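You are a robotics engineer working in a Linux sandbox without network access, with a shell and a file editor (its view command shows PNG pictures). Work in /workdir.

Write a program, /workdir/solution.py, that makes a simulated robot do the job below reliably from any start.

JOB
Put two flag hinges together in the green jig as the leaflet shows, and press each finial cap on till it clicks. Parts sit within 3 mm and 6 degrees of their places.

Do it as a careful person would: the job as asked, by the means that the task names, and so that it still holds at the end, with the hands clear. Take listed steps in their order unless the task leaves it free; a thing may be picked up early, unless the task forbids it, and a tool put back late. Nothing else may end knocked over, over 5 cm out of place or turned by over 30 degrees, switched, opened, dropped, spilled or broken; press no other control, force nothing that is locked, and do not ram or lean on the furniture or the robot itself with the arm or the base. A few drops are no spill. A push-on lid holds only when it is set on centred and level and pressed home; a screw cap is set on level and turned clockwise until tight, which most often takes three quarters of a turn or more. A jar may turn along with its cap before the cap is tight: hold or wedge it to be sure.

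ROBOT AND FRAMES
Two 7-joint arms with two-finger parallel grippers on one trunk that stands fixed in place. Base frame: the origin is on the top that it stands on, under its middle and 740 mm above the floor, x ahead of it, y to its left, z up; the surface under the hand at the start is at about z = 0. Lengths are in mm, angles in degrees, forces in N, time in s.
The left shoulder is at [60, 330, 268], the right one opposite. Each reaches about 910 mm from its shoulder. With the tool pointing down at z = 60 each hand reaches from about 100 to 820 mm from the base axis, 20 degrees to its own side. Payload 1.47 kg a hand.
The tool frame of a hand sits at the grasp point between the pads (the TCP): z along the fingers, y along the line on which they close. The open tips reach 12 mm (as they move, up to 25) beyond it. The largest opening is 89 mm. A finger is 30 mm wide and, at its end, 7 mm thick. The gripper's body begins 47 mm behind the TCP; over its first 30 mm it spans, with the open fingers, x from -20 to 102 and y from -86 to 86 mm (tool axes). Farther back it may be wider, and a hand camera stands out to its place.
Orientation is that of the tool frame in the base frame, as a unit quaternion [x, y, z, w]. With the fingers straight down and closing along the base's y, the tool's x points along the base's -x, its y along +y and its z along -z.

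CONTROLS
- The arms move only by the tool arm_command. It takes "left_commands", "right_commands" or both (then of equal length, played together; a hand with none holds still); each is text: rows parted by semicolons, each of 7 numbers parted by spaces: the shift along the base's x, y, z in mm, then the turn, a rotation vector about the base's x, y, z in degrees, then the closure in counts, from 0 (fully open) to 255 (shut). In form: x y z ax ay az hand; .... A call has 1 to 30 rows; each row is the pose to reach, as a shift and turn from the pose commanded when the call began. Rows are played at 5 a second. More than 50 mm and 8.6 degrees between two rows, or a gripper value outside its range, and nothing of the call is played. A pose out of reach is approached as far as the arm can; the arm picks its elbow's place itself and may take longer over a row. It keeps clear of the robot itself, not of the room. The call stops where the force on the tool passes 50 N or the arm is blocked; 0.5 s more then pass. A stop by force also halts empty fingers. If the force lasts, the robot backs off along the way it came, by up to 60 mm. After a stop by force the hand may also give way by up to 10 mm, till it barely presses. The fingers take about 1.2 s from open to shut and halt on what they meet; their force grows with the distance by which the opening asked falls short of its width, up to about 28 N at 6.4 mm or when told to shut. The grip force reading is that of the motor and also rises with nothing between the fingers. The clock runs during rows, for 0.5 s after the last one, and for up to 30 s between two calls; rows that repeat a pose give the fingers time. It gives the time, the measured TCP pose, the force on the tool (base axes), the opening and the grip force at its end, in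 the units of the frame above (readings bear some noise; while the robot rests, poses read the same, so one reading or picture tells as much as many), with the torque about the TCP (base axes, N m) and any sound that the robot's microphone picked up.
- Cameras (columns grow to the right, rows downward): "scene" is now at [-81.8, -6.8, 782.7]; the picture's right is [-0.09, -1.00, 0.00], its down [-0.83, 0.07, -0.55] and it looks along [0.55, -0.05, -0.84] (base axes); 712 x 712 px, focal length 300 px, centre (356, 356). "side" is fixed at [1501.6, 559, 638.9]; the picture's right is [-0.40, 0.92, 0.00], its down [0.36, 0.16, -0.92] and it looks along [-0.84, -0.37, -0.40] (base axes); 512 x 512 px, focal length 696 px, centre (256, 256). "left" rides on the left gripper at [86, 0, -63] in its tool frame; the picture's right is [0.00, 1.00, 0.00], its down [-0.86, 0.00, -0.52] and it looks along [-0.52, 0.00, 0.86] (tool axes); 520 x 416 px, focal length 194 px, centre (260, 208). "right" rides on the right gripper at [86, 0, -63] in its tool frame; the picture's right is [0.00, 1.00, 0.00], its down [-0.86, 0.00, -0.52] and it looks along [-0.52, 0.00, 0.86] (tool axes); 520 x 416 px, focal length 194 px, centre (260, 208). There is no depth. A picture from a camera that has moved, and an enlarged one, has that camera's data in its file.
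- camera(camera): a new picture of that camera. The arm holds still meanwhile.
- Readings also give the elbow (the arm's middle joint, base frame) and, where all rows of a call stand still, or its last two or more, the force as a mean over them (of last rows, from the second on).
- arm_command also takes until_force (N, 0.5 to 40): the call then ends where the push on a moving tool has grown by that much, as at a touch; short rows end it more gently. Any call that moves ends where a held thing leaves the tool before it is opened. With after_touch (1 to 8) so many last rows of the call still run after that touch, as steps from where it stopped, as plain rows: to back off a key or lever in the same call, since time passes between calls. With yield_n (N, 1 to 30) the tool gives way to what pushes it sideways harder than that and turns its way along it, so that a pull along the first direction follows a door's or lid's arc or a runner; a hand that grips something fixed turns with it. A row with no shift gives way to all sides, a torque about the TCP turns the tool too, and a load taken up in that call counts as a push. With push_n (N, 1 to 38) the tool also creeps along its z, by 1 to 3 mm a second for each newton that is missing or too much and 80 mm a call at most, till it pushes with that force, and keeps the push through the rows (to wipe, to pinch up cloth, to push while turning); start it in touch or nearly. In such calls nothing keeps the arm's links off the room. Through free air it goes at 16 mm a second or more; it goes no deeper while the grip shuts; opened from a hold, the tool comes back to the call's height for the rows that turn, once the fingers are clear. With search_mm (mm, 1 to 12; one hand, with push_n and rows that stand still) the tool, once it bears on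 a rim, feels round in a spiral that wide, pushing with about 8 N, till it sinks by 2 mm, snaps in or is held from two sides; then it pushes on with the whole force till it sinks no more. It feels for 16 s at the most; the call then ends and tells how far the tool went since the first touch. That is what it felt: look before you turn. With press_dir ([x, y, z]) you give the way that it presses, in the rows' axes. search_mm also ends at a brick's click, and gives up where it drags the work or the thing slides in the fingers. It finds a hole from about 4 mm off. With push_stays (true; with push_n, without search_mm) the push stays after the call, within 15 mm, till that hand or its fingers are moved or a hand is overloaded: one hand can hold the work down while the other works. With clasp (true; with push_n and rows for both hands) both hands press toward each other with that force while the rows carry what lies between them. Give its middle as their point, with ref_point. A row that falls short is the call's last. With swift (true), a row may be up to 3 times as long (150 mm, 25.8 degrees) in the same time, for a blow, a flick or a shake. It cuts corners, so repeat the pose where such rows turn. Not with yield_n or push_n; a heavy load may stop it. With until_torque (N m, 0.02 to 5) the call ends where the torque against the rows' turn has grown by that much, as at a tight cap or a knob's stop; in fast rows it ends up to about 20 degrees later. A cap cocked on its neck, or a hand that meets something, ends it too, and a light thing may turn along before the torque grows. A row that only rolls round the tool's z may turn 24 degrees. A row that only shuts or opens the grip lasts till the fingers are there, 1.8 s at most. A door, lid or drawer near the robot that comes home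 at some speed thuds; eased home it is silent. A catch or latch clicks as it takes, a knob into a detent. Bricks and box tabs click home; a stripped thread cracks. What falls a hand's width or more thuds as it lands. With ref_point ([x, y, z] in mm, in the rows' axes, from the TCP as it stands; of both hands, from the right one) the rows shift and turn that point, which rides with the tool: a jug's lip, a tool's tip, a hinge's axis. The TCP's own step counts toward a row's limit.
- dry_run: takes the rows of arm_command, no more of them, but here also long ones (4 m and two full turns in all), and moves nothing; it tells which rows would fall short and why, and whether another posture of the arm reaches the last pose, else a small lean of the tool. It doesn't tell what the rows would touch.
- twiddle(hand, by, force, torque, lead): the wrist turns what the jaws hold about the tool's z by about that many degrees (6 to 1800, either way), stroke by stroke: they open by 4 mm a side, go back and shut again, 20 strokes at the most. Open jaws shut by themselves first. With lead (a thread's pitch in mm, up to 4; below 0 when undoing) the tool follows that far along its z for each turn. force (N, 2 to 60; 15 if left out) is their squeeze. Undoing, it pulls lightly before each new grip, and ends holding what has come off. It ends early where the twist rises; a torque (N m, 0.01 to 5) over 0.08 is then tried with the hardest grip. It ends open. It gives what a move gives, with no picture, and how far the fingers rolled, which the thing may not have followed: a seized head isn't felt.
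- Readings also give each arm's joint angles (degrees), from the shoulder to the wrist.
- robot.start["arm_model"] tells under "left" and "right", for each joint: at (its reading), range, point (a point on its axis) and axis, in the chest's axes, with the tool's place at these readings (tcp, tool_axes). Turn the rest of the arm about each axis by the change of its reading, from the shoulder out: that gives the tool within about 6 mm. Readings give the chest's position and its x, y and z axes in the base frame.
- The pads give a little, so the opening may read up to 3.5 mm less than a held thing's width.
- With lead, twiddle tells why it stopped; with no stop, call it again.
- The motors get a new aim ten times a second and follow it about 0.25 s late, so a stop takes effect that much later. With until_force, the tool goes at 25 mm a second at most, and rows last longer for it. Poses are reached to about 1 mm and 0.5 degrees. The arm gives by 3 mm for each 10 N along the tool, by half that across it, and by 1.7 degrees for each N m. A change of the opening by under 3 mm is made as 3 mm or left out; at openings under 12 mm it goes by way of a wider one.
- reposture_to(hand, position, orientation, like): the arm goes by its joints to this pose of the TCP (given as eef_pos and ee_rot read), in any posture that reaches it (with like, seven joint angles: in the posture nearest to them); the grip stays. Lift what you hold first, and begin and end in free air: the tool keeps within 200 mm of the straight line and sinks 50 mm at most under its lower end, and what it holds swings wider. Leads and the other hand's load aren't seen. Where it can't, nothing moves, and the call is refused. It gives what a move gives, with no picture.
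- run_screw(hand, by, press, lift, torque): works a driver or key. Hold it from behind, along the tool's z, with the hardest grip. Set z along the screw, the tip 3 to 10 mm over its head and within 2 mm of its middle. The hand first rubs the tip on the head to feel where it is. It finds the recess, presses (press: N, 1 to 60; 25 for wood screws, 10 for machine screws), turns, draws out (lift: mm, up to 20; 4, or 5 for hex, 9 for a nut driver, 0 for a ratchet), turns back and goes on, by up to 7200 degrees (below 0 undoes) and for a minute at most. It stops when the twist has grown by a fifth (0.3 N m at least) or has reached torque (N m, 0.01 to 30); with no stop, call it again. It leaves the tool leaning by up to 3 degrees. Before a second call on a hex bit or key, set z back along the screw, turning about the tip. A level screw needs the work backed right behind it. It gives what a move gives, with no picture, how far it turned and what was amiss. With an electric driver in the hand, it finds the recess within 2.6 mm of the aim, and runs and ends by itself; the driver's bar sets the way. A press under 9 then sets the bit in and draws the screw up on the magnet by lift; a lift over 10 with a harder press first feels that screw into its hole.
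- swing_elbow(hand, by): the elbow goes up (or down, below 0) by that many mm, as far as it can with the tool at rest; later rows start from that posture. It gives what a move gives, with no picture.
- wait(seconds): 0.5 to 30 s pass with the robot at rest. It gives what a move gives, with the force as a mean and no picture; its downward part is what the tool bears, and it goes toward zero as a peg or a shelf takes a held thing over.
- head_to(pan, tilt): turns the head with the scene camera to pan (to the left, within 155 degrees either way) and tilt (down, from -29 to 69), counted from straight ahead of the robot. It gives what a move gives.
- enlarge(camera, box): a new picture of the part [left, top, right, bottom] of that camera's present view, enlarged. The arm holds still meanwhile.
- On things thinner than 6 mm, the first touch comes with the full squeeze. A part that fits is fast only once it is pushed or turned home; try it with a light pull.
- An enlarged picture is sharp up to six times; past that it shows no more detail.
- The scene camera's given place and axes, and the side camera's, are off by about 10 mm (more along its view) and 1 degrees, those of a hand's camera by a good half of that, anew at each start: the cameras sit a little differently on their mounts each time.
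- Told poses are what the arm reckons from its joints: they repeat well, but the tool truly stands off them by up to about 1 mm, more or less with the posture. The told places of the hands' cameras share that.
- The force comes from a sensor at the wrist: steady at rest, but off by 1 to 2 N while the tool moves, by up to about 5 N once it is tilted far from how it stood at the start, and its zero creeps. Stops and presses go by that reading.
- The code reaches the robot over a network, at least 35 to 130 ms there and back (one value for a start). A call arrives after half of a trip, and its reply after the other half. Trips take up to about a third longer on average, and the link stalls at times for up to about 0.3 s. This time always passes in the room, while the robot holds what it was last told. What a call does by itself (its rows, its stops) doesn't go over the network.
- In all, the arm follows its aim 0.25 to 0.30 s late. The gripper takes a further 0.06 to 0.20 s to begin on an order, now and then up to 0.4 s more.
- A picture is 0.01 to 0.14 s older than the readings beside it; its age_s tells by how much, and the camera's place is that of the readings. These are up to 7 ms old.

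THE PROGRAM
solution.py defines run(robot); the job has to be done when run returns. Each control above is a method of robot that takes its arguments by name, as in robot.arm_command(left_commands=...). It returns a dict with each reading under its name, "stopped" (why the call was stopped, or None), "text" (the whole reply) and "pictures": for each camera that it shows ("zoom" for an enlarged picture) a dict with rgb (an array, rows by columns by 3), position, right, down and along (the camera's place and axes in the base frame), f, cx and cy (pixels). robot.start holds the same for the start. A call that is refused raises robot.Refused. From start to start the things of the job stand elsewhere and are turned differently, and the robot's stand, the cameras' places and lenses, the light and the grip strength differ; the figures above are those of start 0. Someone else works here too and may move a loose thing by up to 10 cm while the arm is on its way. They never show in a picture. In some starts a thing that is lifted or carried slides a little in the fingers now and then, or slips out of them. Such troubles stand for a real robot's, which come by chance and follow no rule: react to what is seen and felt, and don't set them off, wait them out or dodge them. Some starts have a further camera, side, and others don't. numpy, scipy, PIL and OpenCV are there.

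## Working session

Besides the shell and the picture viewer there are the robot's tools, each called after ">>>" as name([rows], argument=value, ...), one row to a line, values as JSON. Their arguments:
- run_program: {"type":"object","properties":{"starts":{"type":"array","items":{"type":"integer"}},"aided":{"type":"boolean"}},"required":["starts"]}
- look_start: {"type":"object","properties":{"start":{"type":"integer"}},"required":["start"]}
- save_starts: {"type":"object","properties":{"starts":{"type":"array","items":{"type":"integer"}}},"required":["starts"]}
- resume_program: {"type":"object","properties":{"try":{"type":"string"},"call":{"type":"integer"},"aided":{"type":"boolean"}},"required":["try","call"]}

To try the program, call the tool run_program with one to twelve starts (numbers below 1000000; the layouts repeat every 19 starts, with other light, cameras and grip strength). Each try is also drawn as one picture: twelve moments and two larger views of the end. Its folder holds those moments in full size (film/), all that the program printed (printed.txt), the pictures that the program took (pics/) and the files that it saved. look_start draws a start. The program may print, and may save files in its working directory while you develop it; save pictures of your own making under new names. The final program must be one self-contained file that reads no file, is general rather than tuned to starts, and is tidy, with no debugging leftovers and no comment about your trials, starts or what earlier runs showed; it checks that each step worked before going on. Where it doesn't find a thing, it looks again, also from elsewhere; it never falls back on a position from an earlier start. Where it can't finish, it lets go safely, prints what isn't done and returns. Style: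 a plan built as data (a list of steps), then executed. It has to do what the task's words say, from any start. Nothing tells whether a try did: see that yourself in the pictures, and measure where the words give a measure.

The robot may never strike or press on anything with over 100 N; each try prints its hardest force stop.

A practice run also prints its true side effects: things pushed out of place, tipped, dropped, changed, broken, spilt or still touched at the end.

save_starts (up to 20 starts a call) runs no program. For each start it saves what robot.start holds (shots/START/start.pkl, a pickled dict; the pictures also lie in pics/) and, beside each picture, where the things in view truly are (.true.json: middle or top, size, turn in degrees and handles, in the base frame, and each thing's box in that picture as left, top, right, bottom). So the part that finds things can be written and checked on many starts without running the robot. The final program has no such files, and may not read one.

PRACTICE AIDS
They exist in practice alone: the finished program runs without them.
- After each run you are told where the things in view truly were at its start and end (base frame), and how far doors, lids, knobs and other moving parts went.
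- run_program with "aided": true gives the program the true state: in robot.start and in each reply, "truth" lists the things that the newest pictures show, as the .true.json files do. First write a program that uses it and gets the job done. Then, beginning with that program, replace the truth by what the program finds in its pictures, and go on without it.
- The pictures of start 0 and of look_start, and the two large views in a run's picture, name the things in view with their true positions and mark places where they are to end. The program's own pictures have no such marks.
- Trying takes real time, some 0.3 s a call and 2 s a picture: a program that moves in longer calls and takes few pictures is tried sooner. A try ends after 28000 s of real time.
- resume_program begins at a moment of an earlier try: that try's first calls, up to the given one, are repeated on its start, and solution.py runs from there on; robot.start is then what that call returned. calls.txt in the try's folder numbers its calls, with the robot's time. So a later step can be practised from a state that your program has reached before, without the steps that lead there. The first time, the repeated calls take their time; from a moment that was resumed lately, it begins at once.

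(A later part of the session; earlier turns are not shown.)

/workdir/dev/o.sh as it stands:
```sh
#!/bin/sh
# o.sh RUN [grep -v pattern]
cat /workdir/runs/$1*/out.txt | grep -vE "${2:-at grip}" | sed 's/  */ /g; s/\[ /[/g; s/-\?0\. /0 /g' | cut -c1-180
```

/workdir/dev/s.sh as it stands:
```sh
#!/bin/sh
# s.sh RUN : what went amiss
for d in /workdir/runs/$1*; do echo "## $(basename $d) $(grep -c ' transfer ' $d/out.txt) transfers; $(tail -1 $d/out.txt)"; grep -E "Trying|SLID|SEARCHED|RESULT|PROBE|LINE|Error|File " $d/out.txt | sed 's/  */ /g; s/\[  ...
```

>>> run_program(starts=[107,108,109,110,113], aided=true)

```text
start 107: the program ran to its end; ended at 1152 s after 526 calls; force stops 0; side effects: none; picture: runs/040_start107/film.png
truly, at the start (base frame, mm): headed hinge pin middle [153.0, 194.0, 60.0], turned -130.0 degrees; flag leaf middle [480.0, 608.0, 20.0], turned -94.0 degrees; flag leaf middle [491.0, 477.0, 32.0], turned -143.0 degrees; red thrust ring middle [281.0, 423.0, 4.0], turned -70.0 degrees; brass washer middle [88.0, 115.0, 28.0], turned -130.0 degrees; headed hinge pin middle [121.0, 155.0, 60.0], turned -130.0 degrees; flag leaf middle [601.0, 612.0, 20.0], turned 114.0 degrees; flag leaf middle [638.0, 432.0, 20.0], turned -143.0 degrees; red thrust ring middle [67.0, 157.0, 11.0], turned -5.0 degrees; brass washer middle [57.0, 78.0, 28.0], turned -130.0 degrees; black finial cap middle [417.0, 207.0, 9.0], turned 166.0 degrees; black finial cap middle [181.0, -48.0, 9.0], turned -20.0 degrees; wooden leaf board middle [515.0, 504.0, 13.0], turned -129.0 degrees; flag hinge pair leaflet middle [567.0, 145.0, 133.0], turned -129.0 degrees; wooden pin board middle [134.0, 116.0, 17.0], turned -130.0 degrees
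truly, at the end (base frame, mm): headed hinge pin middle [384.0, 349.0, 64.0], turned 111.0 degrees; flag leaf middle [271.0, 236.0, 38.0], turned -135.0 degrees; flag leaf middle [401.0, 366.0, 38.0], turned 45.0 degrees; red thrust ring middle [384.0, 349.0, 62.0], turned -77.0 degrees; brass washer middle [384.0, 349.0, 108.0], turned 100.0 degrees; headed hinge pin middle [288.0, 253.0, 64.0], turned -95.0 degrees; flag leaf middle [304.0, 269.0, 86.0], turned 45.0 degrees; flag leaf middle [368.0, 332.0, 86.0], turned -134.0 degrees; red thrust ring middle [288.0, 253.0, 62.0], turned 180.0 degrees; brass washer middle [288.0, 253.0, 108.0], turned -140.0 degrees; black finial cap middle [384.0, 349.0, 125.0], turned -177.0 degrees; black finial cap middle [288.0, 253.0, 125.0], turned -133.0 degrees

start 108: the program ran to its end; ended at 1402 s after 609 calls; force stops 0; side effects: none; picture: runs/040_start108/film.png
truly, at the start (base frame, mm): headed hinge pin middle [103.0, 29.0, 60.0], turned -89.0 degrees; flag leaf middle [350.0, 496.0, 20.0], turned 3.0 degrees; flag leaf middle [308.0, 656.0, 20.0], turned -23.0 degrees; red thrust ring middle [318.0, -64.0, 4.0], turned 167.0 degrees; brass washer middle [105.0, -73.0, 28.0], turned -89.0 degrees; headed hinge pin middle [104.0, -21.0, 60.0], turned -89.0 degrees; flag leaf middle [131.0, 564.0, 32.0], turned -116.0 degrees; flag leaf middle [338.0, 438.0, 20.0], turned -77.0 degrees; red thrust ring middle [223.0, 181.0, 21.0], turned 40.0 degrees; brass washer middle [106.0, -121.0, 28.0], turned -89.0 degrees; black finial cap middle [105.0, 154.0, 9.0], turned 66.0 degrees; black finial cap middle [340.0, -150.0, 9.0], turned 7.0 degrees; flag hinge pair leaflet middle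 [506.0, 265.0, 133.0], turned -91.0 degrees; wooden pin board middle [139.0, -42.0, 17.0], turned -89.0 degrees; wooden leaf board middle [102.0, 515.0, 13.0], turned -106.0 degrees
truly, at the end (base frame, mm): headed hinge pin middle [225.0, 318.0, 64.0], turned -116.0 degrees; flag leaf middle [224.0, 294.0, 86.0], turned -90.0 degrees; flag leaf middle [225.0, 158.0, 38.0], turned -90.0 degrees; red thrust ring middle [225.0, 318.0, 62.0], turned 92.0 degrees; brass washer middle [225.0, 318.0, 108.0], turned -60.0 degrees; headed hinge pin middle [225.0, 182.0, 64.0], turned -165.0 degrees; flag leaf middle [225.0, 205.0, 86.0], turned 90.0 degrees; flag leaf middle [225.0, 341.0, 38.0], turned 90.0 degrees; red thrust ring middle [225.0, 182.0, 62.0], turned 24.0 degrees; brass washer middle [225.0, 182.0, 108.0], turned -179.0 degrees; black finial cap middle [225.0, 182.0, 125.0], turned -35.0 degrees; black finial cap middle [225.0, 318.0, 125.0], turned -54.0 degrees

start 109: the program ran to its end; ended at 948 s after 472 calls; force stops 0; side effects: none; picture: runs/040_start109/film.png
truly, at the start (base frame, mm): headed hinge pin middle [107.0, 72.0, 60.0], turned -85.0 degrees; flag leaf middle [203.0, 607.0, 32.0], turned 89.0 degrees; flag leaf middle [377.0, 430.0, 20.0], turned -130.0 degrees; red thrust ring middle [370.0, -50.0, 4.0], turned -150.0 degrees; brass washer middle [115.0, -30.0, 28.0], turned -85.0 degrees; headed hinge pin middle [111.0, 22.0, 60.0], turned -85.0 degrees; flag leaf middle [280.0, 721.0, 6.0], turned 119.0 degrees; flag leaf middle [263.0, 571.0, 32.0], turned -50.0 degrees; red thrust ring middle [205.0, 140.0, 4.0], turned 70.0 degrees; brass washer middle [119.0, -78.0, 28.0], turned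 -85.0 degrees; black finial cap middle [257.0, 196.0, 26.0], turned 38.0 degrees; black finial cap middle [218.0, 195.0, 9.0], turned 20.0 degrees; flag hinge pair leaflet middle [539.0, 263.0, 133.0], turned -89.0 degrees; wooden leaf board middle [229.0, 572.0, 13.0], turned -94.0 degrees; wooden pin board middle [147.0, 3.0, 17.0], turned -85.0 degrees
truly, at the end (base frame, mm): headed hinge pin middle [275.0, 368.0, 64.0], turned -84.0 degrees; flag leaf middle [275.0, 209.0, 38.0], turned -90.0 degrees; flag leaf middle [275.0, 345.0, 86.0], turned -90.0 degrees; red thrust ring middle [275.0, 233.0, 62.0], turned -48.0 degrees; brass washer middle [275.0, 368.0, 108.0], turned -117.0 degrees; headed hinge pin middle [275.0, 232.0, 64.0], turned -38.0 degrees; flag leaf middle [275.0, 256.0, 86.0], turned 90.0 degrees; flag leaf middle [275.0, 392.0, 38.0], turned 90.0 degrees; red thrust ring middle [275.0, 368.0, 62.0], turned 135.0 degrees; brass washer middle [275.0, 233.0, 108.0], turned -54.0 degrees; black finial cap middle [275.0, 368.0, 125.0], turned 102.0 degrees; black finial cap middle [275.0, 232.0, 125.0], turned -160.0 degrees

start 110: the program ran to its end; ended at 1003 s after 447 calls; force stops 0; side effects: none; picture: runs/040_start110/film.png
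truly, at the start (base frame, mm): headed hinge pin middle [214.0, 142.0, 60.0], turned -124.0 degrees; flag leaf middle [724.0, 460.0, 20.0], turned -80.0 degrees; flag leaf middle [337.0, 457.0, 6.0], turned -55.0 degrees; red thrust ring middle [231.0, 59.0, 20.0], turned 58.0 degrees; brass washer middle [157.0, 57.0, 28.0], turned -124.0 degrees; headed hinge pin middle [186.0, 100.0, 60.0], turned -124.0 degrees; flag leaf middle [439.0, 601.0, 26.0], turned 110.0 degrees; flag leaf middle [545.0, 275.0, 20.0], turned 49.0 degrees; red thrust ring middle [201.0, 25.0, 20.0], turned 54.0 degrees; brass washer middle [130.0, 17.0, 28.0], turned -124.0 degrees; black finial cap middle [141.0, -80.0, 9.0], turned 9.0 degrees; black finial cap middle [75.0, 141.0, 9.0], turned 162.0 degrees; flag hinge pair leaflet middle [591.0, 76.0, 133.0], turned -146.0 degrees; wooden pin board middle [203.0, 62.0, 17.0], turned -124.0 degrees; wooden leaf board middle [458.0, 498.0, 13.0], turned -161.0 degrees
truly, at the end (base frame, mm): headed hinge pin middle [420.0, 313.0, 64.0], turned -23.0 degrees; flag leaf middle [403.0, 297.0, 86.0], turned -135.0 degrees; flag leaf middle [340.0, 234.0, 86.0], turned 45.0 degrees; red thrust ring middle [420.0, 313.0, 62.0], turned 56.0 degrees; headed hinge pin middle [324.0, 217.0, 64.0], turned -96.0 degrees; flag leaf middle [307.0, 200.0, 38.0], turned -135.0 degrees; flag leaf middle [437.0, 330.0, 38.0], turned 45.0 degrees; red thrust ring middle [324.0, 217.0, 62.0], turned 61.0 degrees; brass washer middle [324.0, 217.0, 108.0], turned 160.0 degrees; black finial cap middle [420.0, 313.0, 125.0], turned -15.0 degrees; black finial cap middle [324.0, 217.0, 125.0], turned -37.0 degrees

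start 113: the program ran to its end; ended at 998 s after 450 calls; force stops 0; side effects: none; picture: runs/040_start113/film.png
truly, at the start (base frame, mm): headed hinge pin middle [239.0, 42.0, 60.0], turned -91.0 degrees; flag leaf middle [183.0, 325.0, 20.0], turned 87.0 degrees; flag leaf middle [128.0, 588.0, 20.0], turned 99.0 degrees; red thrust ring middle [323.0, 293.0, 4.0], turned 119.0 degrees; brass washer middle [238.0, -60.0, 28.0], turned -91.0 degrees; headed hinge pin middle [239.0, -8.0, 60.0], turned -91.0 degrees; flag leaf middle [278.0, 662.0, 20.0], turned -19.0 degrees; flag leaf middle [306.0, 421.0, 32.0], turned 92.0 degrees; red thrust ring middle [268.0, -70.0, 20.0], turned 42.0 degrees; brass washer middle [237.0, -108.0, 28.0], turned -91.0 degrees; black finial cap middle [323.0, 214.0, 9.0], turned 162.0 degrees; black finial cap middle [103.0, 93.0, 9.0], turned 90.0 degrees; flag hinge pair leaflet middle [507.0, 201.0, 133.0], turned -96.0 degrees; wooden leaf board middle [272.0, 515.0, 13.0], turned -103.0 degrees; wooden pin board middle [273.0, -30.0, 17.0], turned -91.0 degrees
truly, at the end (base frame, mm): headed hinge pin middle [225.0, 318.0, 64.0], turned -138.0 degrees; flag leaf middle [225.0, 158.0, 38.0], turned -90.0 degrees; flag leaf middle [225.0, 205.0, 86.0], turned 91.0 degrees; red thrust ring middle [225.0, 181.0, 62.0], turned 8.0 degrees; brass washer middle [226.0, 318.0, 108.0], turned 90.0 degrees; headed hinge pin middle [225.0, 182.0, 64.0], turned -89.0 degrees; flag leaf middle [225.0, 294.0, 86.0], turned -91.0 degrees; flag leaf middle [225.0, 341.0, 38.0], turned 90.0 degrees; red thrust ring middle [225.0, 318.0, 62.0], turned -92.0 degrees; brass washer middle [226.0, 182.0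, 108.0], turned -90.0 degrees; black finial cap middle [225.0, 182.0, 125.0], turned -27.0 degrees; black finial cap middle [225.0, 318.0, 125.0], turned -23.0 degrees
```

```bash
cd /workdir && sh dev/s.sh 040
```

```text
## 040_start107 16 transfers; wall 1390 cpu 323
 116 LINE instead it fell short
put the pin of hinge 1: the right arm stopped on its way: it fell short.
put the cap of hinge 1: the right arm stopped on its way: stopped (right hand): the held thing left the tool; the commanded pose is now the measured o
 466 PROBE (0, 3)
 468 PROBE (0, -3)
 470 PROBE (3, 0)
 472 PROBE (-3, 0)
 474 PROBE (0, 6)
 476 PROBE (0, -6)
RESULT ok 1152.4 clicks 2
380 left the tool;498 heard: snap;511 heard: snap;
## 040_start108 18 transfers; wall 1646 cpu 434
 34 LINE instead False
 35 LINE instead it fell short
 172 SLID [2.9 -0.1 8. ] [-0.1 -0.5 0. ] 0.75 gap 9.5
 174 SLID [-1.1 0.1 -7.5] [-0. 4.6 0. ] 0.83 gap 9.5
 207 SLID [0.2 0.2 5.7] [0.2 -0.7 -0. ] 0.69 gap 9.5
 214 SLID [-2.9 -0.1 0.7] [-0.2 6.2 0. ] 0.73 gap 9.5
 242 SEARCHED [3.1 -1.5 16. ]
 246 SLID [1.5 -0.1 0.1] [0.2 2.8 0.1] 0.82 gap 2.7
 252 SEARCHED [0.8 -2.6 -1.4]
put the lower leaf of hinge 1: the lower leaf is not seen in its place.
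 339 LINE instead False
put the thrust ring of hinge 1: the right arm stopped on its way: the robot refused the move.
RESULT ok 1402.2 clicks 2
572 heard: snap;585 heard: snap;
## 040_start109 15 transfers; wall 1123 cpu 242
 35 LINE instead it fell short
 257 LINE instead False
RESULT ok 947.9 clicks 2
430 heard: snap;451 heard: snap;
## 040_start110 14 transfers; wall 1262 cpu 333
RESULT ok 1003.0 clicks 2
421 heard: snap;436 heard: snap;
## 040_start113 16 transfers; wall 1300 cpu 377
 35 LINE instead False
 108 SLID [2.3 -0.3 5.6] [-0. -0.1 0. ] 0.76 gap 9.6
 117 SLID [4.9 -0.2 -2. ] [-0.1 -0.7 0. ] 0.77 gap 9.6
 206 LINE instead False
put the thrust ring of hinge 1: the thrust ring is held up on its way.
RESULT ok 997.5 clicks 2
421 heard: snap;431 heard: snap;
```

View /workdir/runs/040_start110/film.png

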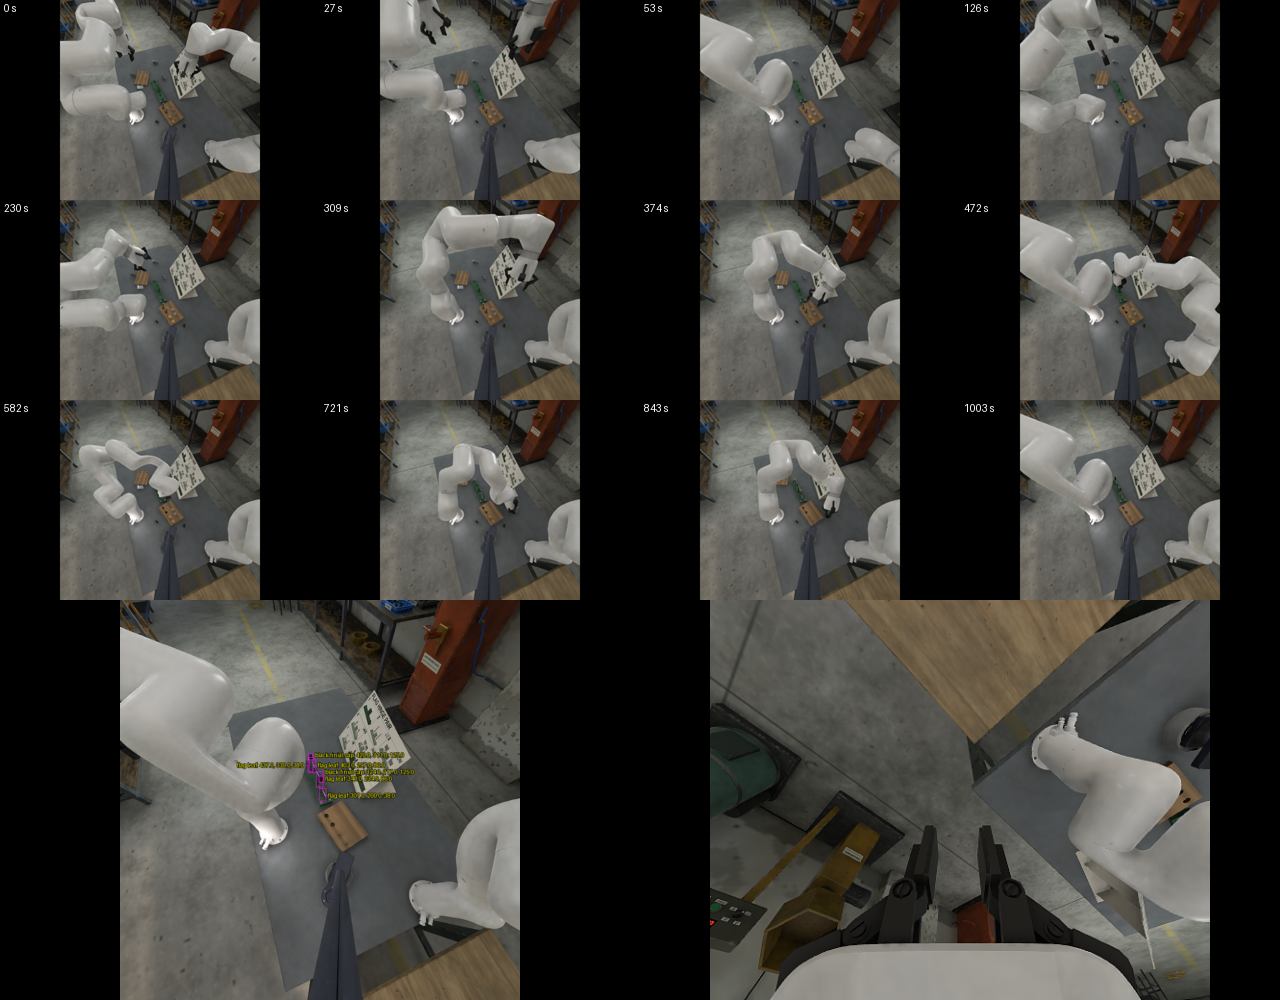

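```bash
cd /workdir && sh dev/o.sh 040_start108 | sed -n '/thrust ring of hinge 1/,/upper leaf of hinge 1/p' | head -40; echo ------; sh dev/o.sh 040_start113 | sed -n '/thrust ring of hinge 1/,/upper leaf of hinge 1/p' | head -30; echo -----; sh dev/o.sh 040_start107 | sed -n '/cap of hinge 1/,$p' | head -50
```

```text
== 325 put the thrust ring of hinge 1 in its place 817.0
 325 transfer right thrust ring [318.7 -64.1 4. ] tilt 0 s8.8 w 22 33 hold [12. 0 22.3] tilts -15 -15 cost 10.7 to [226. 318. 62.] cpu 319
 328 sight [-1.3 -0.6 0 ] [0 0 -0.] 0.69
 330 sight [0.1 -0.1 0 ] [0 0 -0.] 0.69
REFUSED reposture_to it found no way there; nothing moved
REFUSED reposture_to it found no way there; nothing moved
REFUSED reposture_to it found no way there; nothing moved
REFUSED reposture_to it found no way there; nothing moved
 339 LINE instead False
 339 TROUBLE the right arm stopped on its way: the robot refused the move
 354 load [0.3 -0.1 0.3] [0.1 -0.5 -0.1] 0.82 gap 21.7
 356 lowered -0.3 of 0
 362 examined thrust ring [313.8 -20.3 4. ] tilt 0 s8.0 True
Trying to put the thrust ring of hinge 1 in its place: the right arm stopped on its way: the robot refused the move.
== 362 put the thrust ring of hinge 1 in its place 891.0
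 362 transfer right thrust ring [313.8 -20.3 4. ] tilt 0 s8.0 w 22 33 hold [12. 0 22.1] tilts -23 -23 cost 10.2 to [226. 318. 62.] cpu 326
 365 sight [-0.2 0 0 ] [0 0 0.] 0.72
 367 sight [0.1 0 -0.1] [0.2 0.3 0 ] 0.75
 373 load [0.4 0 0.3] [0 -0.2 0 ] 0.76 gap 22.0
 374 aim [-0.4 -0.3 0.2] 0.69
 376 lowered -0.3 of 61
 379 check [0.1 0.4 0.2] [0.4 -0.1 0.5] 0.69
== 379 put the thrust ring of hinge 2 in its place 925.1
 379 transfer right thrust ring [463.9 -81.1 4. ] tilt 0 s0.0 w 22 33 hold [0 0 22.1] tilts 0 0 cost 4.6 to [225. 182. 62.] cpu 327
 384 sight [-0.4 1.2 0 ] [0 0 0.] 0.71
 386 sight [0.5 -0.6 0 ] [0 0 -0.] 0.72
 392 load [0.5 0 0.5] [-0.1 -0.1 0.1] 0.73 gap 22.0
 393 aim [-0.1 0 0 ] 0.63
 395 lowered 0.4 of 61
 398 check [-0.6 0.5 0.3] [0.8 0 1.8] 0.73
== 398 put the upper leaf of hinge 1 in its place 956.4
------
== 193 put the thrust ring of hinge 1 in its place 503.8
 193 transfer right thrust ring [323.3 293.1 4. ] tilt 0 s10.1 w 22 33 hold [12. 0 22.3] tilts -15 -15 cost 11.4 to [225. 318. 62.] cpu 296
 196 sight [1.1 -1.4 0 ] [0 0 0.] 0.71
 198 sight [-0.3 -0.2 0 ] [0 0 0.] 0.72
REFUSED reposture_to it found no way there; nothing moved
REFUSED reposture_to it found no way there; nothing moved
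 206 LINE instead False
 207 load [-0.3 -0.1 -0.2] [-0.1 0.3 0.2] 0.75 gap 22.0
 208 aim [0.4 0 -0.3] 0.70
 209 TROUBLE the thrust ring is held up on its way
 218 load [0 0.1 0 ] [0 0.1 0 ] 0.79 gap 22.0
 220 lowered 0.0 of 0
 226 examined thrust ring [465.9 -109. 4. ] tilt 0 s10.4 True
Trying to put the thrust ring of hinge 1 in its place: the thrust ring is held up on its way.
== 226 put the thrust ring of hinge 1 in its place 568.1
 226 transfer right thrust ring [268. -69.6 20 ] tilt 0 s13.4 w 22 33 hold [13. 0 21.6] tilts -30 -30 cost 10.7 to [225. 318. 62.] cpu 307
 229 sight [-0.7 -0.5 0 ] [0.1 0.3 0.2] 0.72
 231 sight [-0.2 -0.1 -0.1] [0.1 0 -0.1] 0.75
 238 load [-0.1 -0.1 -0.1] [0 -0.1 0 ] 0.81 gap 21.6
 239 aim [0.6 -0.2 -0.9] 0.77
 241 lowered -0.1 of 61
 244 check [0.1 -0.2 -0.2] [0.1 0 0.1] 0.72
== 244 put the thrust ring of hinge 2 in its place 606.0
 244 transfer right thrust ring [465.9 -109. 4. ] tilt 0 s10.4 w 22 33 hold [0 0 22.3] tilts 0 0 cost 5.0 to [225. 182. 62.] cpu 308
 249 sight [-0.4 -0.3 0 ] [0 0 -0.] 0.70
 251 sight [-0.1 0.2 0 ] [0 0 -0.] 0.67
 259 load [-0.3 0 -0.3] [0.1 0 -0.1] 0.64 gap 21.6
 260 aim [0.1 -0.5 -0.2] 0.84
 262 lowered -0.4 of 61
 265 check [0 -0.3 -0.1] [-0.2 0.3 -0.8] 0.74
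-----
== 369 put the cap of hinge 1 in its place 832.7
 369 transfer right cap [416. 207.7 8.7] tilt 90 s9.5 w 18 29 hold [7. 0 19.1] tilts 0 0 cost 21.1 to [313. -102. 9.] cpu 240
 372 sight [0.8 -0.4 0 ] [0 0 0.4] 0.76
 374 sight [0.2 -0.2 0 ] [0 0 -0.2] 0.81
 380 TROUBLE the right arm stopped on its way: stopped (right hand): the held thing left the tool; the commanded pose is now the measured one
 403 examined cap [235.7 18.4 8.7] tilt 90 s11.2 True
Trying to put the cap of hinge 1 in its place: the right arm stopped on its way: stopped (right hand): the held thing left the tool; the commanded pose is now the measured one.
== 403 put the cap of hinge 1 in its place 940.0
 403 transfer right cap [235.7 18.4 8.7] tilt 90 s11.2 w 18 29 hold [11.6 0 19.8] tilts -38 52 cost 16.4 to [383. 350 126.] cpu 305
 408 sight [0.5 1. 0.5] [-0.1 0.4 -0.2] 0.78
 410 sight [-0.3 -0.5 -0.3] [0 0.5 -0.1] 0.70
 418 load [0.7 0 0.7] [0.3 2.3 0.4] 0.66 gap 17.9
 419 aim [-0.4 0.6 0.2] 0.94
 421 lowered -2.5 of 7
 424 check [0.5 0 -0.2] [-0.2 0 -0.1] 0.80
== 424 put the cap of hinge 2 in its place 982.1
 424 transfer right cap [179.8 -46.6 8.7] tilt 90 s8.4 w 18 29 hold [-7. 0 19.1] tilts 0 0 cost 26.9 to [271. -59. 9.] cpu 315
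 427 sight [0.1 -1.3 0 ] [0 0 -0.7] 0.85
 429 sight [0.1 0.4 0 ] [0 0 0.1] 0.86
 435 load [-0.3 0 -0.4] [1. 0.5 -0.9] 0.62 gap 17.7
 437 lowered 0.6 of 0
 439 transfer left cap [270.9 -59. 8.7] tilt 90 s0.0 w 18 29 hold [11.6 0 19.8] tilts -38 52 cost 22.7 to [287. 254. 126.] cpu 318
 446 sight [0.4 0 -0.1] [0.1 0 0 ] 0.77
 448 sight [-0.7 0.2 0.4] [0.3 -0.2 0.1] 0.70
 462 load [0.2 0 0.2] [-0.8 0 0.9] 0.39 gap 17.7
 463 aim [-0.7 -0.8 -0.4] 0.94
 465 lowered 11.1 of 7
 466 PROBE (0, 3)
 467 lowered 4.0 of 7
 468 PROBE (0, -3)
 469 lowered 11.0 of 7
 470 PROBE (3, 0)
 471 lowered 11.1 of 7
 472 PROBE (-3, 0)
 473 lowered 11.0 of 7
 474 PROBE (0, 6)
 475 lowered 9.8 of 7
 476 PROBE (0, -6)
 477 lowered 11.2 of 7
 481 load [-0.2 0 -0.2] [0.4 0.2 -0.5] 0.48 gap 17.7
 482 aim [-0.8 -0.9 -0.4] 0.94
 484 lowered 3.4 of 7
 487 check [-0.1 -0.4 -0.2] [0.1 0.3 -0.5] 0.66
== 487 press the cap of hinge 1 on till it clicks 1100.4
 491 touch [0.8 0.2 -0.8] tilt 0
 491 bear [0 0 0.] [-0.1 -0.2 0.4] 0
 492 bear [0.8 -0.4 -0.2] [-0.5 -0.3 3.6] 0
 493 bear [0.6 0 -0.4] [-0.5 -0.5 6.7] 0
 494 bear [-0.1 0.7 -0.6] [-0.4 -0.7 9.8] 0
 495 bear [0.1 0.5 -0.7] [-0.5 -0.6 11.6] 0
```

```bash
cd /workdir && cat src/pz_job.py
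```

```text
# ---------------------------------------------------------------- the job

GOOD_ENOUGH = (14, 30, 75)      # the costs under which no further route of one, two or three transfers is looked for


@dataclass(frozen=True)
class Seat:
    """A part's place in one of the two hinges."""
    name: str
    kind: Kind
    bottom: float           # the height of its underside
    floor: float            # the fingers stay over this height
    flag: float             # degrees from pointing outward
    end: int                # 0 or 1: at which end of the jig

    def __str__(self):
        return f"{self.name} of hinge {self.end + 1}"

    @property
    def depth(self):
        return (JIG_TOP if self.kind is PIN else PIN_TIP) - self.bottom

    def at(self, jig):
        height = self.bottom + self.kind.height / 2
        return jig.at @ turn(Z, 180 * self.end) @ shift(SOCKET_X, 0, height) @ turn(Z, self.flag)

    def goal(self, jig):
        poses = self.at(jig) @ (SPINS if self.kind.round else SPINS[:1])
        return Goal(poses, self.floor, self.depth)


LAYERS = [("pin", PIN, SOCKET_FLOOR, 40, 0), ("lower leaf", LEAF, 18, 36, 0), ("thrust ring", RING, 58, 50, 0),
          ("upper leaf", LEAF, 66, 84, 180), ("washer", WASHER, 106, 100, 0), ("cap", CAP, 112, 102, 0)]
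SEATS = [Seat(*layer, end) for layer in LAYERS for end in (0, 1)]
LAST_SEATS = {seat.kind: seat for seat in SEATS}


class Fitter:
    """Does the steps of the plan."""

    def __init__(self, robot):
        self.rig, self.bench = Rig(robot), Bench()
        self.mover = Mover(self.rig, self.bench)
        self.lookout, self.planner = Lookout(self.mover), Planner(self.mover)
        self.hands = Hands(self.planner)
        self.clicked = set()    # the seats whose parts clicked as they were put there
        self.tries = Counter()  # how often each seat has been tried for

    def aim(self, arm, seat):
        """How far off its known place the socket or the tip of the pin is seen."""
        place = seat.at(self.bench.jig)[:3, 3]
        if seat.kind is PIN:
            mark, point = self.bench.jig, place * [1, 1, 0] + JIG_TOP * Z
        else:
            mark = self.bench.mounted[SEATS[seat.end]]
            point = carry(mark.at, (PIN.height / 2 - 4) * Z)
        view = arm.view(point, 24)
        view.robot_parts.append(arm.load.placed(arm.at @ arm.load.at))
        seen = fit_closely(view, mark, ACROSS_ONLY, self.bench.besides(mark))
        log("aim", seen.middle - mark.middle, "%.2f" % seen.score)
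        if seen.score < 0.3 or seen.offset_from(mark) > 5:
            seen = mark
        return (carry(seen.at @ inverse(mark.at), point) - place) * [1, 1, 0]

    def best_route(self, seat):
        """The first transfer of the best route by which a part can get to a seat, or None."""
        goal = seat.goal(self.bench.jig)
        parts = sorted(self.bench.loose(seat.kind), key=lambda part: distance(part.at, goal.poses[0]))
        parts = [part for part in parts if np.linalg.norm((part.at - goal.poses[0])[:2, 3]) < 9] or parts
        best = None
        for (hops, good_enough), part in itertools.product(enumerate(GOOD_ENOUGH, 1), parts):
            if not best or best.cost > good_enough:
                best = cheapest([best, self.planner.route(part, goal, hops)])
        return best

    def aside(self, part):
        """A transfer that puts a part down on a free spot, at best one from which it goes to a seat; or None."""
        goal = LAST_SEATS[part.kind].goal(self.bench.jig)
        return self.planner.route(part, goal, 2) or next(self.planner.stops(part), None)

    def next_transfer(self, seat):
        """Takes a part toward a seat, or else moves one that keeps a hand from doing so."""
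        transfer, due = self.best_route(seat), self.bench.loose(seat.kind)
        for other in self.bench.loose(*PARTS):
            if not transfer and any(0 < distance(part.at, other.at) < 130 for part in due):
                with self.bench.supposing(without=[other]):
                    helps = self.best_route(seat)
                transfer = helps and self.aside(other)
        if not transfer:
            for part in due:
                self.lookout.examine(part)
            raise Trouble(f"no {seat.kind.name} " + ("can be taken there" if due else "is found"))
        return transfer

    def will_be_shut_in(self, part):
        """Whether the hinges, as far as they are built by then, will keep the hands from a part."""
        seat, jig = LAST_SEATS[part.kind], self.bench.jig
        if jig.clearance(part.middle[None])[0] > 110:
            return False
        with self.bench.supposing(also=[Thing(other.kind, other.at(jig)) for other in SEATS[:SEATS.index(seat)]]):
            return not (self.planner.route(part, seat.goal(jig), 1) or any(self.planner.stops(part)))

    def find_on_pin(self, seat):
        """Looks from two sides for a part at a seat or higher up its pin; notes it if it is there."""
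        due, others = Thing(seat.kind, seat.at(self.bench.jig)), self.bench.things
        views = self.lookout.views_of(due.at[:3, 3], 280, 100)
        coarse = [view.shrunk(2) for view in views]
        rises, angles = np.arange(0, seat.depth + 1, 4), np.arange(0, 360, 360 if seat.kind.round else 7.5)
        guesses = [due.placed(lifted(due.at, rise) @ turn(Z, angle)) for rise, angle in grid(rises, angles)]
        tip, half = lifted(due.at, PIN_TIP - due.at[2, 3]), seat.kind.height / 2
        guesses += [due.placed(tip @ turn(Z, angle) @ turn(Y, cocked) @ shift(z=half - sunk))
                    for angle, cocked, sunk in grid(np.arange(0, 360, 30), (10, 20, 30), (2, 5.5))]
        guesses = guesses[:1] + sorted(guesses[1:], key=lambda guess: -agreement(coarse, guess, others))[:30]

        def fitted(guess, blurs):
            part = guess.placed(guess.at)
            fit(views, {part: COCKED if is_leaning(guess) else THREADED}, others, blurs=(*blurs, 3, 2, 1.5, 1))
            return part

        part = max((fitted(guess, blurs) for guess in guesses for blurs in ((), (6, 4))),
                   key=lambda part: agreement(views, part, others) - 0.08 * is_leaning(part))
        part.score = agreement(coarse, part, others)
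        log("on pin", desc(part), part.score, part.offset_from(due))
        if part.score > 0.5 and any(has_its_colour(view, part) for view in views):
            self.bench.things.append(part)
            if part.offset_from(due) < HOME:
                self.bench.mounted[seat] = part

    def check_seat(self, arm, seat, part):
        """Sees that a part that was let go is in its seat."""
        seen = fit_closely(arm.view(part.middle, part.shape.radius + 12), part, ACROSS, self.bench.things)
        log("check", seen.middle - part.middle, rotation_vector(part.at, seen.at), "%.2f" % seen.score)
        if seen.score > 0.5 and seen.offset_from(part) < 2 and part.lowest < seat.bottom + HOME:
            self.bench.things.append(part)
            self.bench.mounted[seat] = part
        else:
            self.find_on_pin(seat)
        if seat not in self.bench.mounted:
            raise Trouble(f"the {seat.name} is not seen in its place")

    def carry_out(self, transfer, seat=None):
        """Makes a transfer. If it goes wrong, empties the hand and finds out where the part now is."""
        arm, part = transfer.arm, transfer.part
        log_transfer(transfer)
        try:
            self.hands.pick(transfer)
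            if transfer.goal.depth:
                due = self.hands.put(arm, transfer.goal, transfer.put, lambda: self.aim(arm, seat))
                self.check_seat(arm, seat, due)
            else:
                self.lookout.examined.add(self.hands.put_by(arm, transfer.goal, transfer.put))
        except Trouble:
            log("TROUBLE", __import__("sys").exc_info()[1])
            place = arm.at[:3, 3]
            if part in self.bench.things:
                place = part.middle
                self.planner.failures += [transfer.pick.at] * (part not in self.hands.unseen)
                self.lookout.examine(part)
            elif arm.holds():
                self.planner.failures.append(transfer.put.at)
                self.lookout.examine(self.hands.set_down(arm))
            elif arm.load:
                arm.load = None
                if transfer.goal.depth and np.linalg.norm((place - transfer.end[:3, 3])[:2]) < 70:
                    self.find_on_pin(seat)
            self.lookout.take_stock([part.kind], place)
            raise

    def put_aside(self, parts):
        for part in parts:
            transfer = part in self.bench.things and self.aside(part)
            if transfer:
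                self.carry_out(transfer)

    def empty_hands(self):
        for arm in self.rig.arms:
            if arm.load:
                kind, place = arm.load.kind, arm.at[:3, 3]
                if arm.holds():
                    self.lookout.examine(self.hands.set_down(arm))
                arm.load = None
                self.lookout.take_stock([kind], place)

    def get_bearings(self):
        self.lookout.get_bearings()

    def find_parts(self):
        self.lookout.take_stock(PARTS, self.bench.jig.middle)

    def make_room(self):
        self.put_aside(self.bench.on_jig())
        self.put_aside(filter(self.will_be_shut_in, self.bench.loose(LEAF, RING, WASHER, CAP)))

    def search_for(self, seat):
        """Looks at a seat and all over the bench as long as no part is known that is there or could go there."""
        searches = [lambda: self.find_on_pin(seat), lambda: self.lookout.take_stock([seat.kind], self.bench.jig.middle)]
        searches *= 2
        while seat not in self.bench.mounted and not self.bench.loose(seat.kind):
            if not searches:
                raise Lost(f"no {seat.kind.name} is found")
            with suppress(Trouble):
                searches.pop(0)()

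    def look_afresh(self, kind):
        """Forgets the loose parts of a kind that were not made out beyond doubt, and searches for them again."""
        for part in self.bench.loose(kind):
            if part.score < PART_SURE and not self.bench.depth_on_pin(part):
                self.bench.things.remove(part)
        self.lookout.take_stock([kind], self.bench.jig.middle)

    def mount(self, seat):
        self.tries[seat] += 1
        if self.tries[seat] % 5 == 0 and seat not in self.bench.mounted:
            self.look_afresh(seat.kind)
        for _ in range(7):
            self.search_for(seat)
            if seat in self.bench.mounted:
                return
            self.put_aside(self.bench.on_jig())
            clicks = self.rig.clicks
            self.carry_out(self.next_transfer(seat), seat)
            if seat in self.bench.mounted and self.rig.clicks > clicks:
                self.clicked.add(seat)
        raise Trouble(f"the {seat.name} gets no nearer to its place")

    def press(self, seat):
        self.mount(seat)
        cap, clicks = self.bench.mounted[seat], self.rig.clicks
        if seat in self.clicked:
            return
        if not self.hands.press(cap):
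            del self.bench.mounted[seat]
            self.lookout.examine(cap)
            raise Trouble("the cap is not felt on its pin")
        if self.rig.clicks == clicks:
            raise Trouble("the cap did not click")

    def look_over(self, end):
        """Sees from two sides that all the parts of a hinge are in their places."""
        seats = [seat for seat in SEATS if seat.end == end and seat.kind is not PIN]
        views = self.lookout.views_of(SEATS[end].at(self.bench.jig)[:3, 3] + 15 * Z, 300, 85)
        for seat in seats:
            part = self.bench.mounted[seat]
            seen = [fit_closely(view, part, ACROSS, self.bench.besides(part)) for view in views]
            log("over", seat.name, ["%.2f %.1f" % (one.score, one.offset_from(part)) for one in seen])
            if not any(one.score > 0.3 and one.offset_from(part) < HOME for one in seen):
                raise Trouble(f"the {seat.name} is not seen in its place")

    def stand_clear(self):
        """Empties the hands and takes them out of the way."""
        with suppress(Trouble):
            self.empty_hands()
        for arm in self.rig.arms:
            self.mover.park(arm)


@dataclass(frozen=True)
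class Step:
    """One step of the plan; its action checks its own work, and raises Trouble where that fell short."""
    title: str
    action: Callable
    arguments: tuple = ()
    tries: int = 12


PLAN = [
    Step("find the jig and set up the cameras", Fitter.get_bearings, tries=2),
    Step("find the parts", Fitter.find_parts, tries=2),
    Step("make room for the hinges", Fitter.make_room),
    *(Step(f"put the {seat} in its place", Fitter.mount, (seat,)) for seat in SEATS),
    *(Step(f"press the {seat} on till it clicks", Fitter.press, (seat,), 4) for seat in SEATS if seat.kind is CAP),
    *(Step(f"see that hinge {end + 1} is whole", Fitter.look_over, (end,), 2) for end in (0, 1)),
]


def perform(fitter, step):
    """Tries a step till it works, or has failed too often; tells whether it worked."""
    for _ in range(step.tries):
        log_step(fitter, step)
        try:
            fitter.empty_hands()
            step.action(fitter, *step.arguments)
            return True
        except (Trouble, fitter.rig.robot.Refused, np.linalg.LinAlgError) as trouble:
            print(f"Trying to {step.title}: {trouble}.")
            if isinstance(trouble, Lost):
                break
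    return False


def run(robot):
    fitter, steps = Fitter(robot), list(PLAN)
    while steps and perform(fitter, steps[0]):
        steps.pop(0)
    fitter.stand_clear()
    print("\n".join(f"Not done: {step.title}." for step in steps) or "Both hinges are together and capped.")
```

```bash
cd /workdir && grep -E "^(20[3-9]|210) " runs/040_start113/cmds.txt | cut -c1-420; echo ----; grep -E "^(33[3-9]|34[0-3]) " runs/040_start108/cmds.txt | cut -c1-330
```

```text
203 529.4 repo r 1   -> [263.8, 329.9, 206.6] F [0.6, 0.0, 0.9] gap 22.0 28.0 dq 2  
204 531.1 repo r 1   -> [271.2, 296.8, 191.9] F [0.4, 0.2, 0.9] gap 22.0 28.1 dq 2  
205 532.2 repo r 1   -> [250.1, 307.8, 198.3] F [0.5, 0.1, 0.8] gap 22.0 28.2 dq 4  
206 533.5 arm_ r 1 -19.24 9.03 4.83 -2.46 -3.56 -3.57 255 {'until_force': 8} -> [235.7, 314.8, 201.9] F [0.6, 0.1, 0.7] gap 22.0 28.0   
207 enlarge {'camera': 'right', 'box': [202, 186, 330, 289]}
208 enlarge {'camera': 'right', 'box': [222, 151, 308, 221]}
209 534.9 arm_ r 10  -15.11 3.24 -42.53 -0.36 -0.89 -0.88 255 {'until_force': 5.0} -> [235.7, 314.4, 199.4] F [0.4, 0.0, 1.0] gap 22.0 28.1   
210 537.0 repo r 1   -> [269.2, 297.7, 192.6] F [0.8, 0.0, 1.0] gap 22.0 27.9 dq 1  
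----
333 835.4 arm_ r 1 0.00 0.00 0.00 0.00 0.00 0.00 255  -> [315.1, -70.3, 28.6] F [0.2, -0.9, 0.4] gap 21.7 27.8   
334 837.8 arm_ r 9  8.53 20.11 97.27 0.00 -0.00 -0.00 255  -> [323.5, -50.1, 126.5] F [0.2, -0.7, -0.1] gap 21.7 28.4   
335 840.9 repo r 1   -> [326.4, 342.5, 161.5] F [0.3, -1.0, 0.0] gap 21.7 27.7 dq 1  
336 843.2 repo r 1   -> [245.4, 316.3, 202.8] F [0.5, -0.4, 0.0] gap 21.7 28.1 dq 0  
337 844.5 repo r 1   -> [220.7, 312.1, 187.0] F [0.7, -0.9, -0.3] gap 21.7 27.5 dq 5  
338 845.6 repo r 1   -> [223.3, 311.6, 189.9] F [0.1, -0.6, -0.1] gap 21.7 28.2 dq 4  
339 846.9 arm_ r 1 2.23 1.33 4.76 0.05 -6.71 1.85 255 {'until_force': 8} -> [225.2, 312.7, 193.9] F [0.2, -0.8, -0.2] gap 21.7 27.8   
340 848.6 repo r 1   -> [245.3, 316.1, 202.4] F [0.2, -0.9, 0.0] gap 21.7 28.4 dq 2  
341 850.9 repo r 1   -> [326.6, 342.1, 160.7] F [0.4, -0.9, -0.1] gap 21.7 27.9 dq 1  
342 853.5 repo r 1   -> [323.1, -50.4, 127.0] F [0.3, -0.8, -0.1] gap 21.7 27.6 dq 3  
343 855.2 repo r 1   -> [224.7, 106.1, 156.3] F [0.4, -1.1, -0.2] gap 21.7 28.3 dq 6  
```

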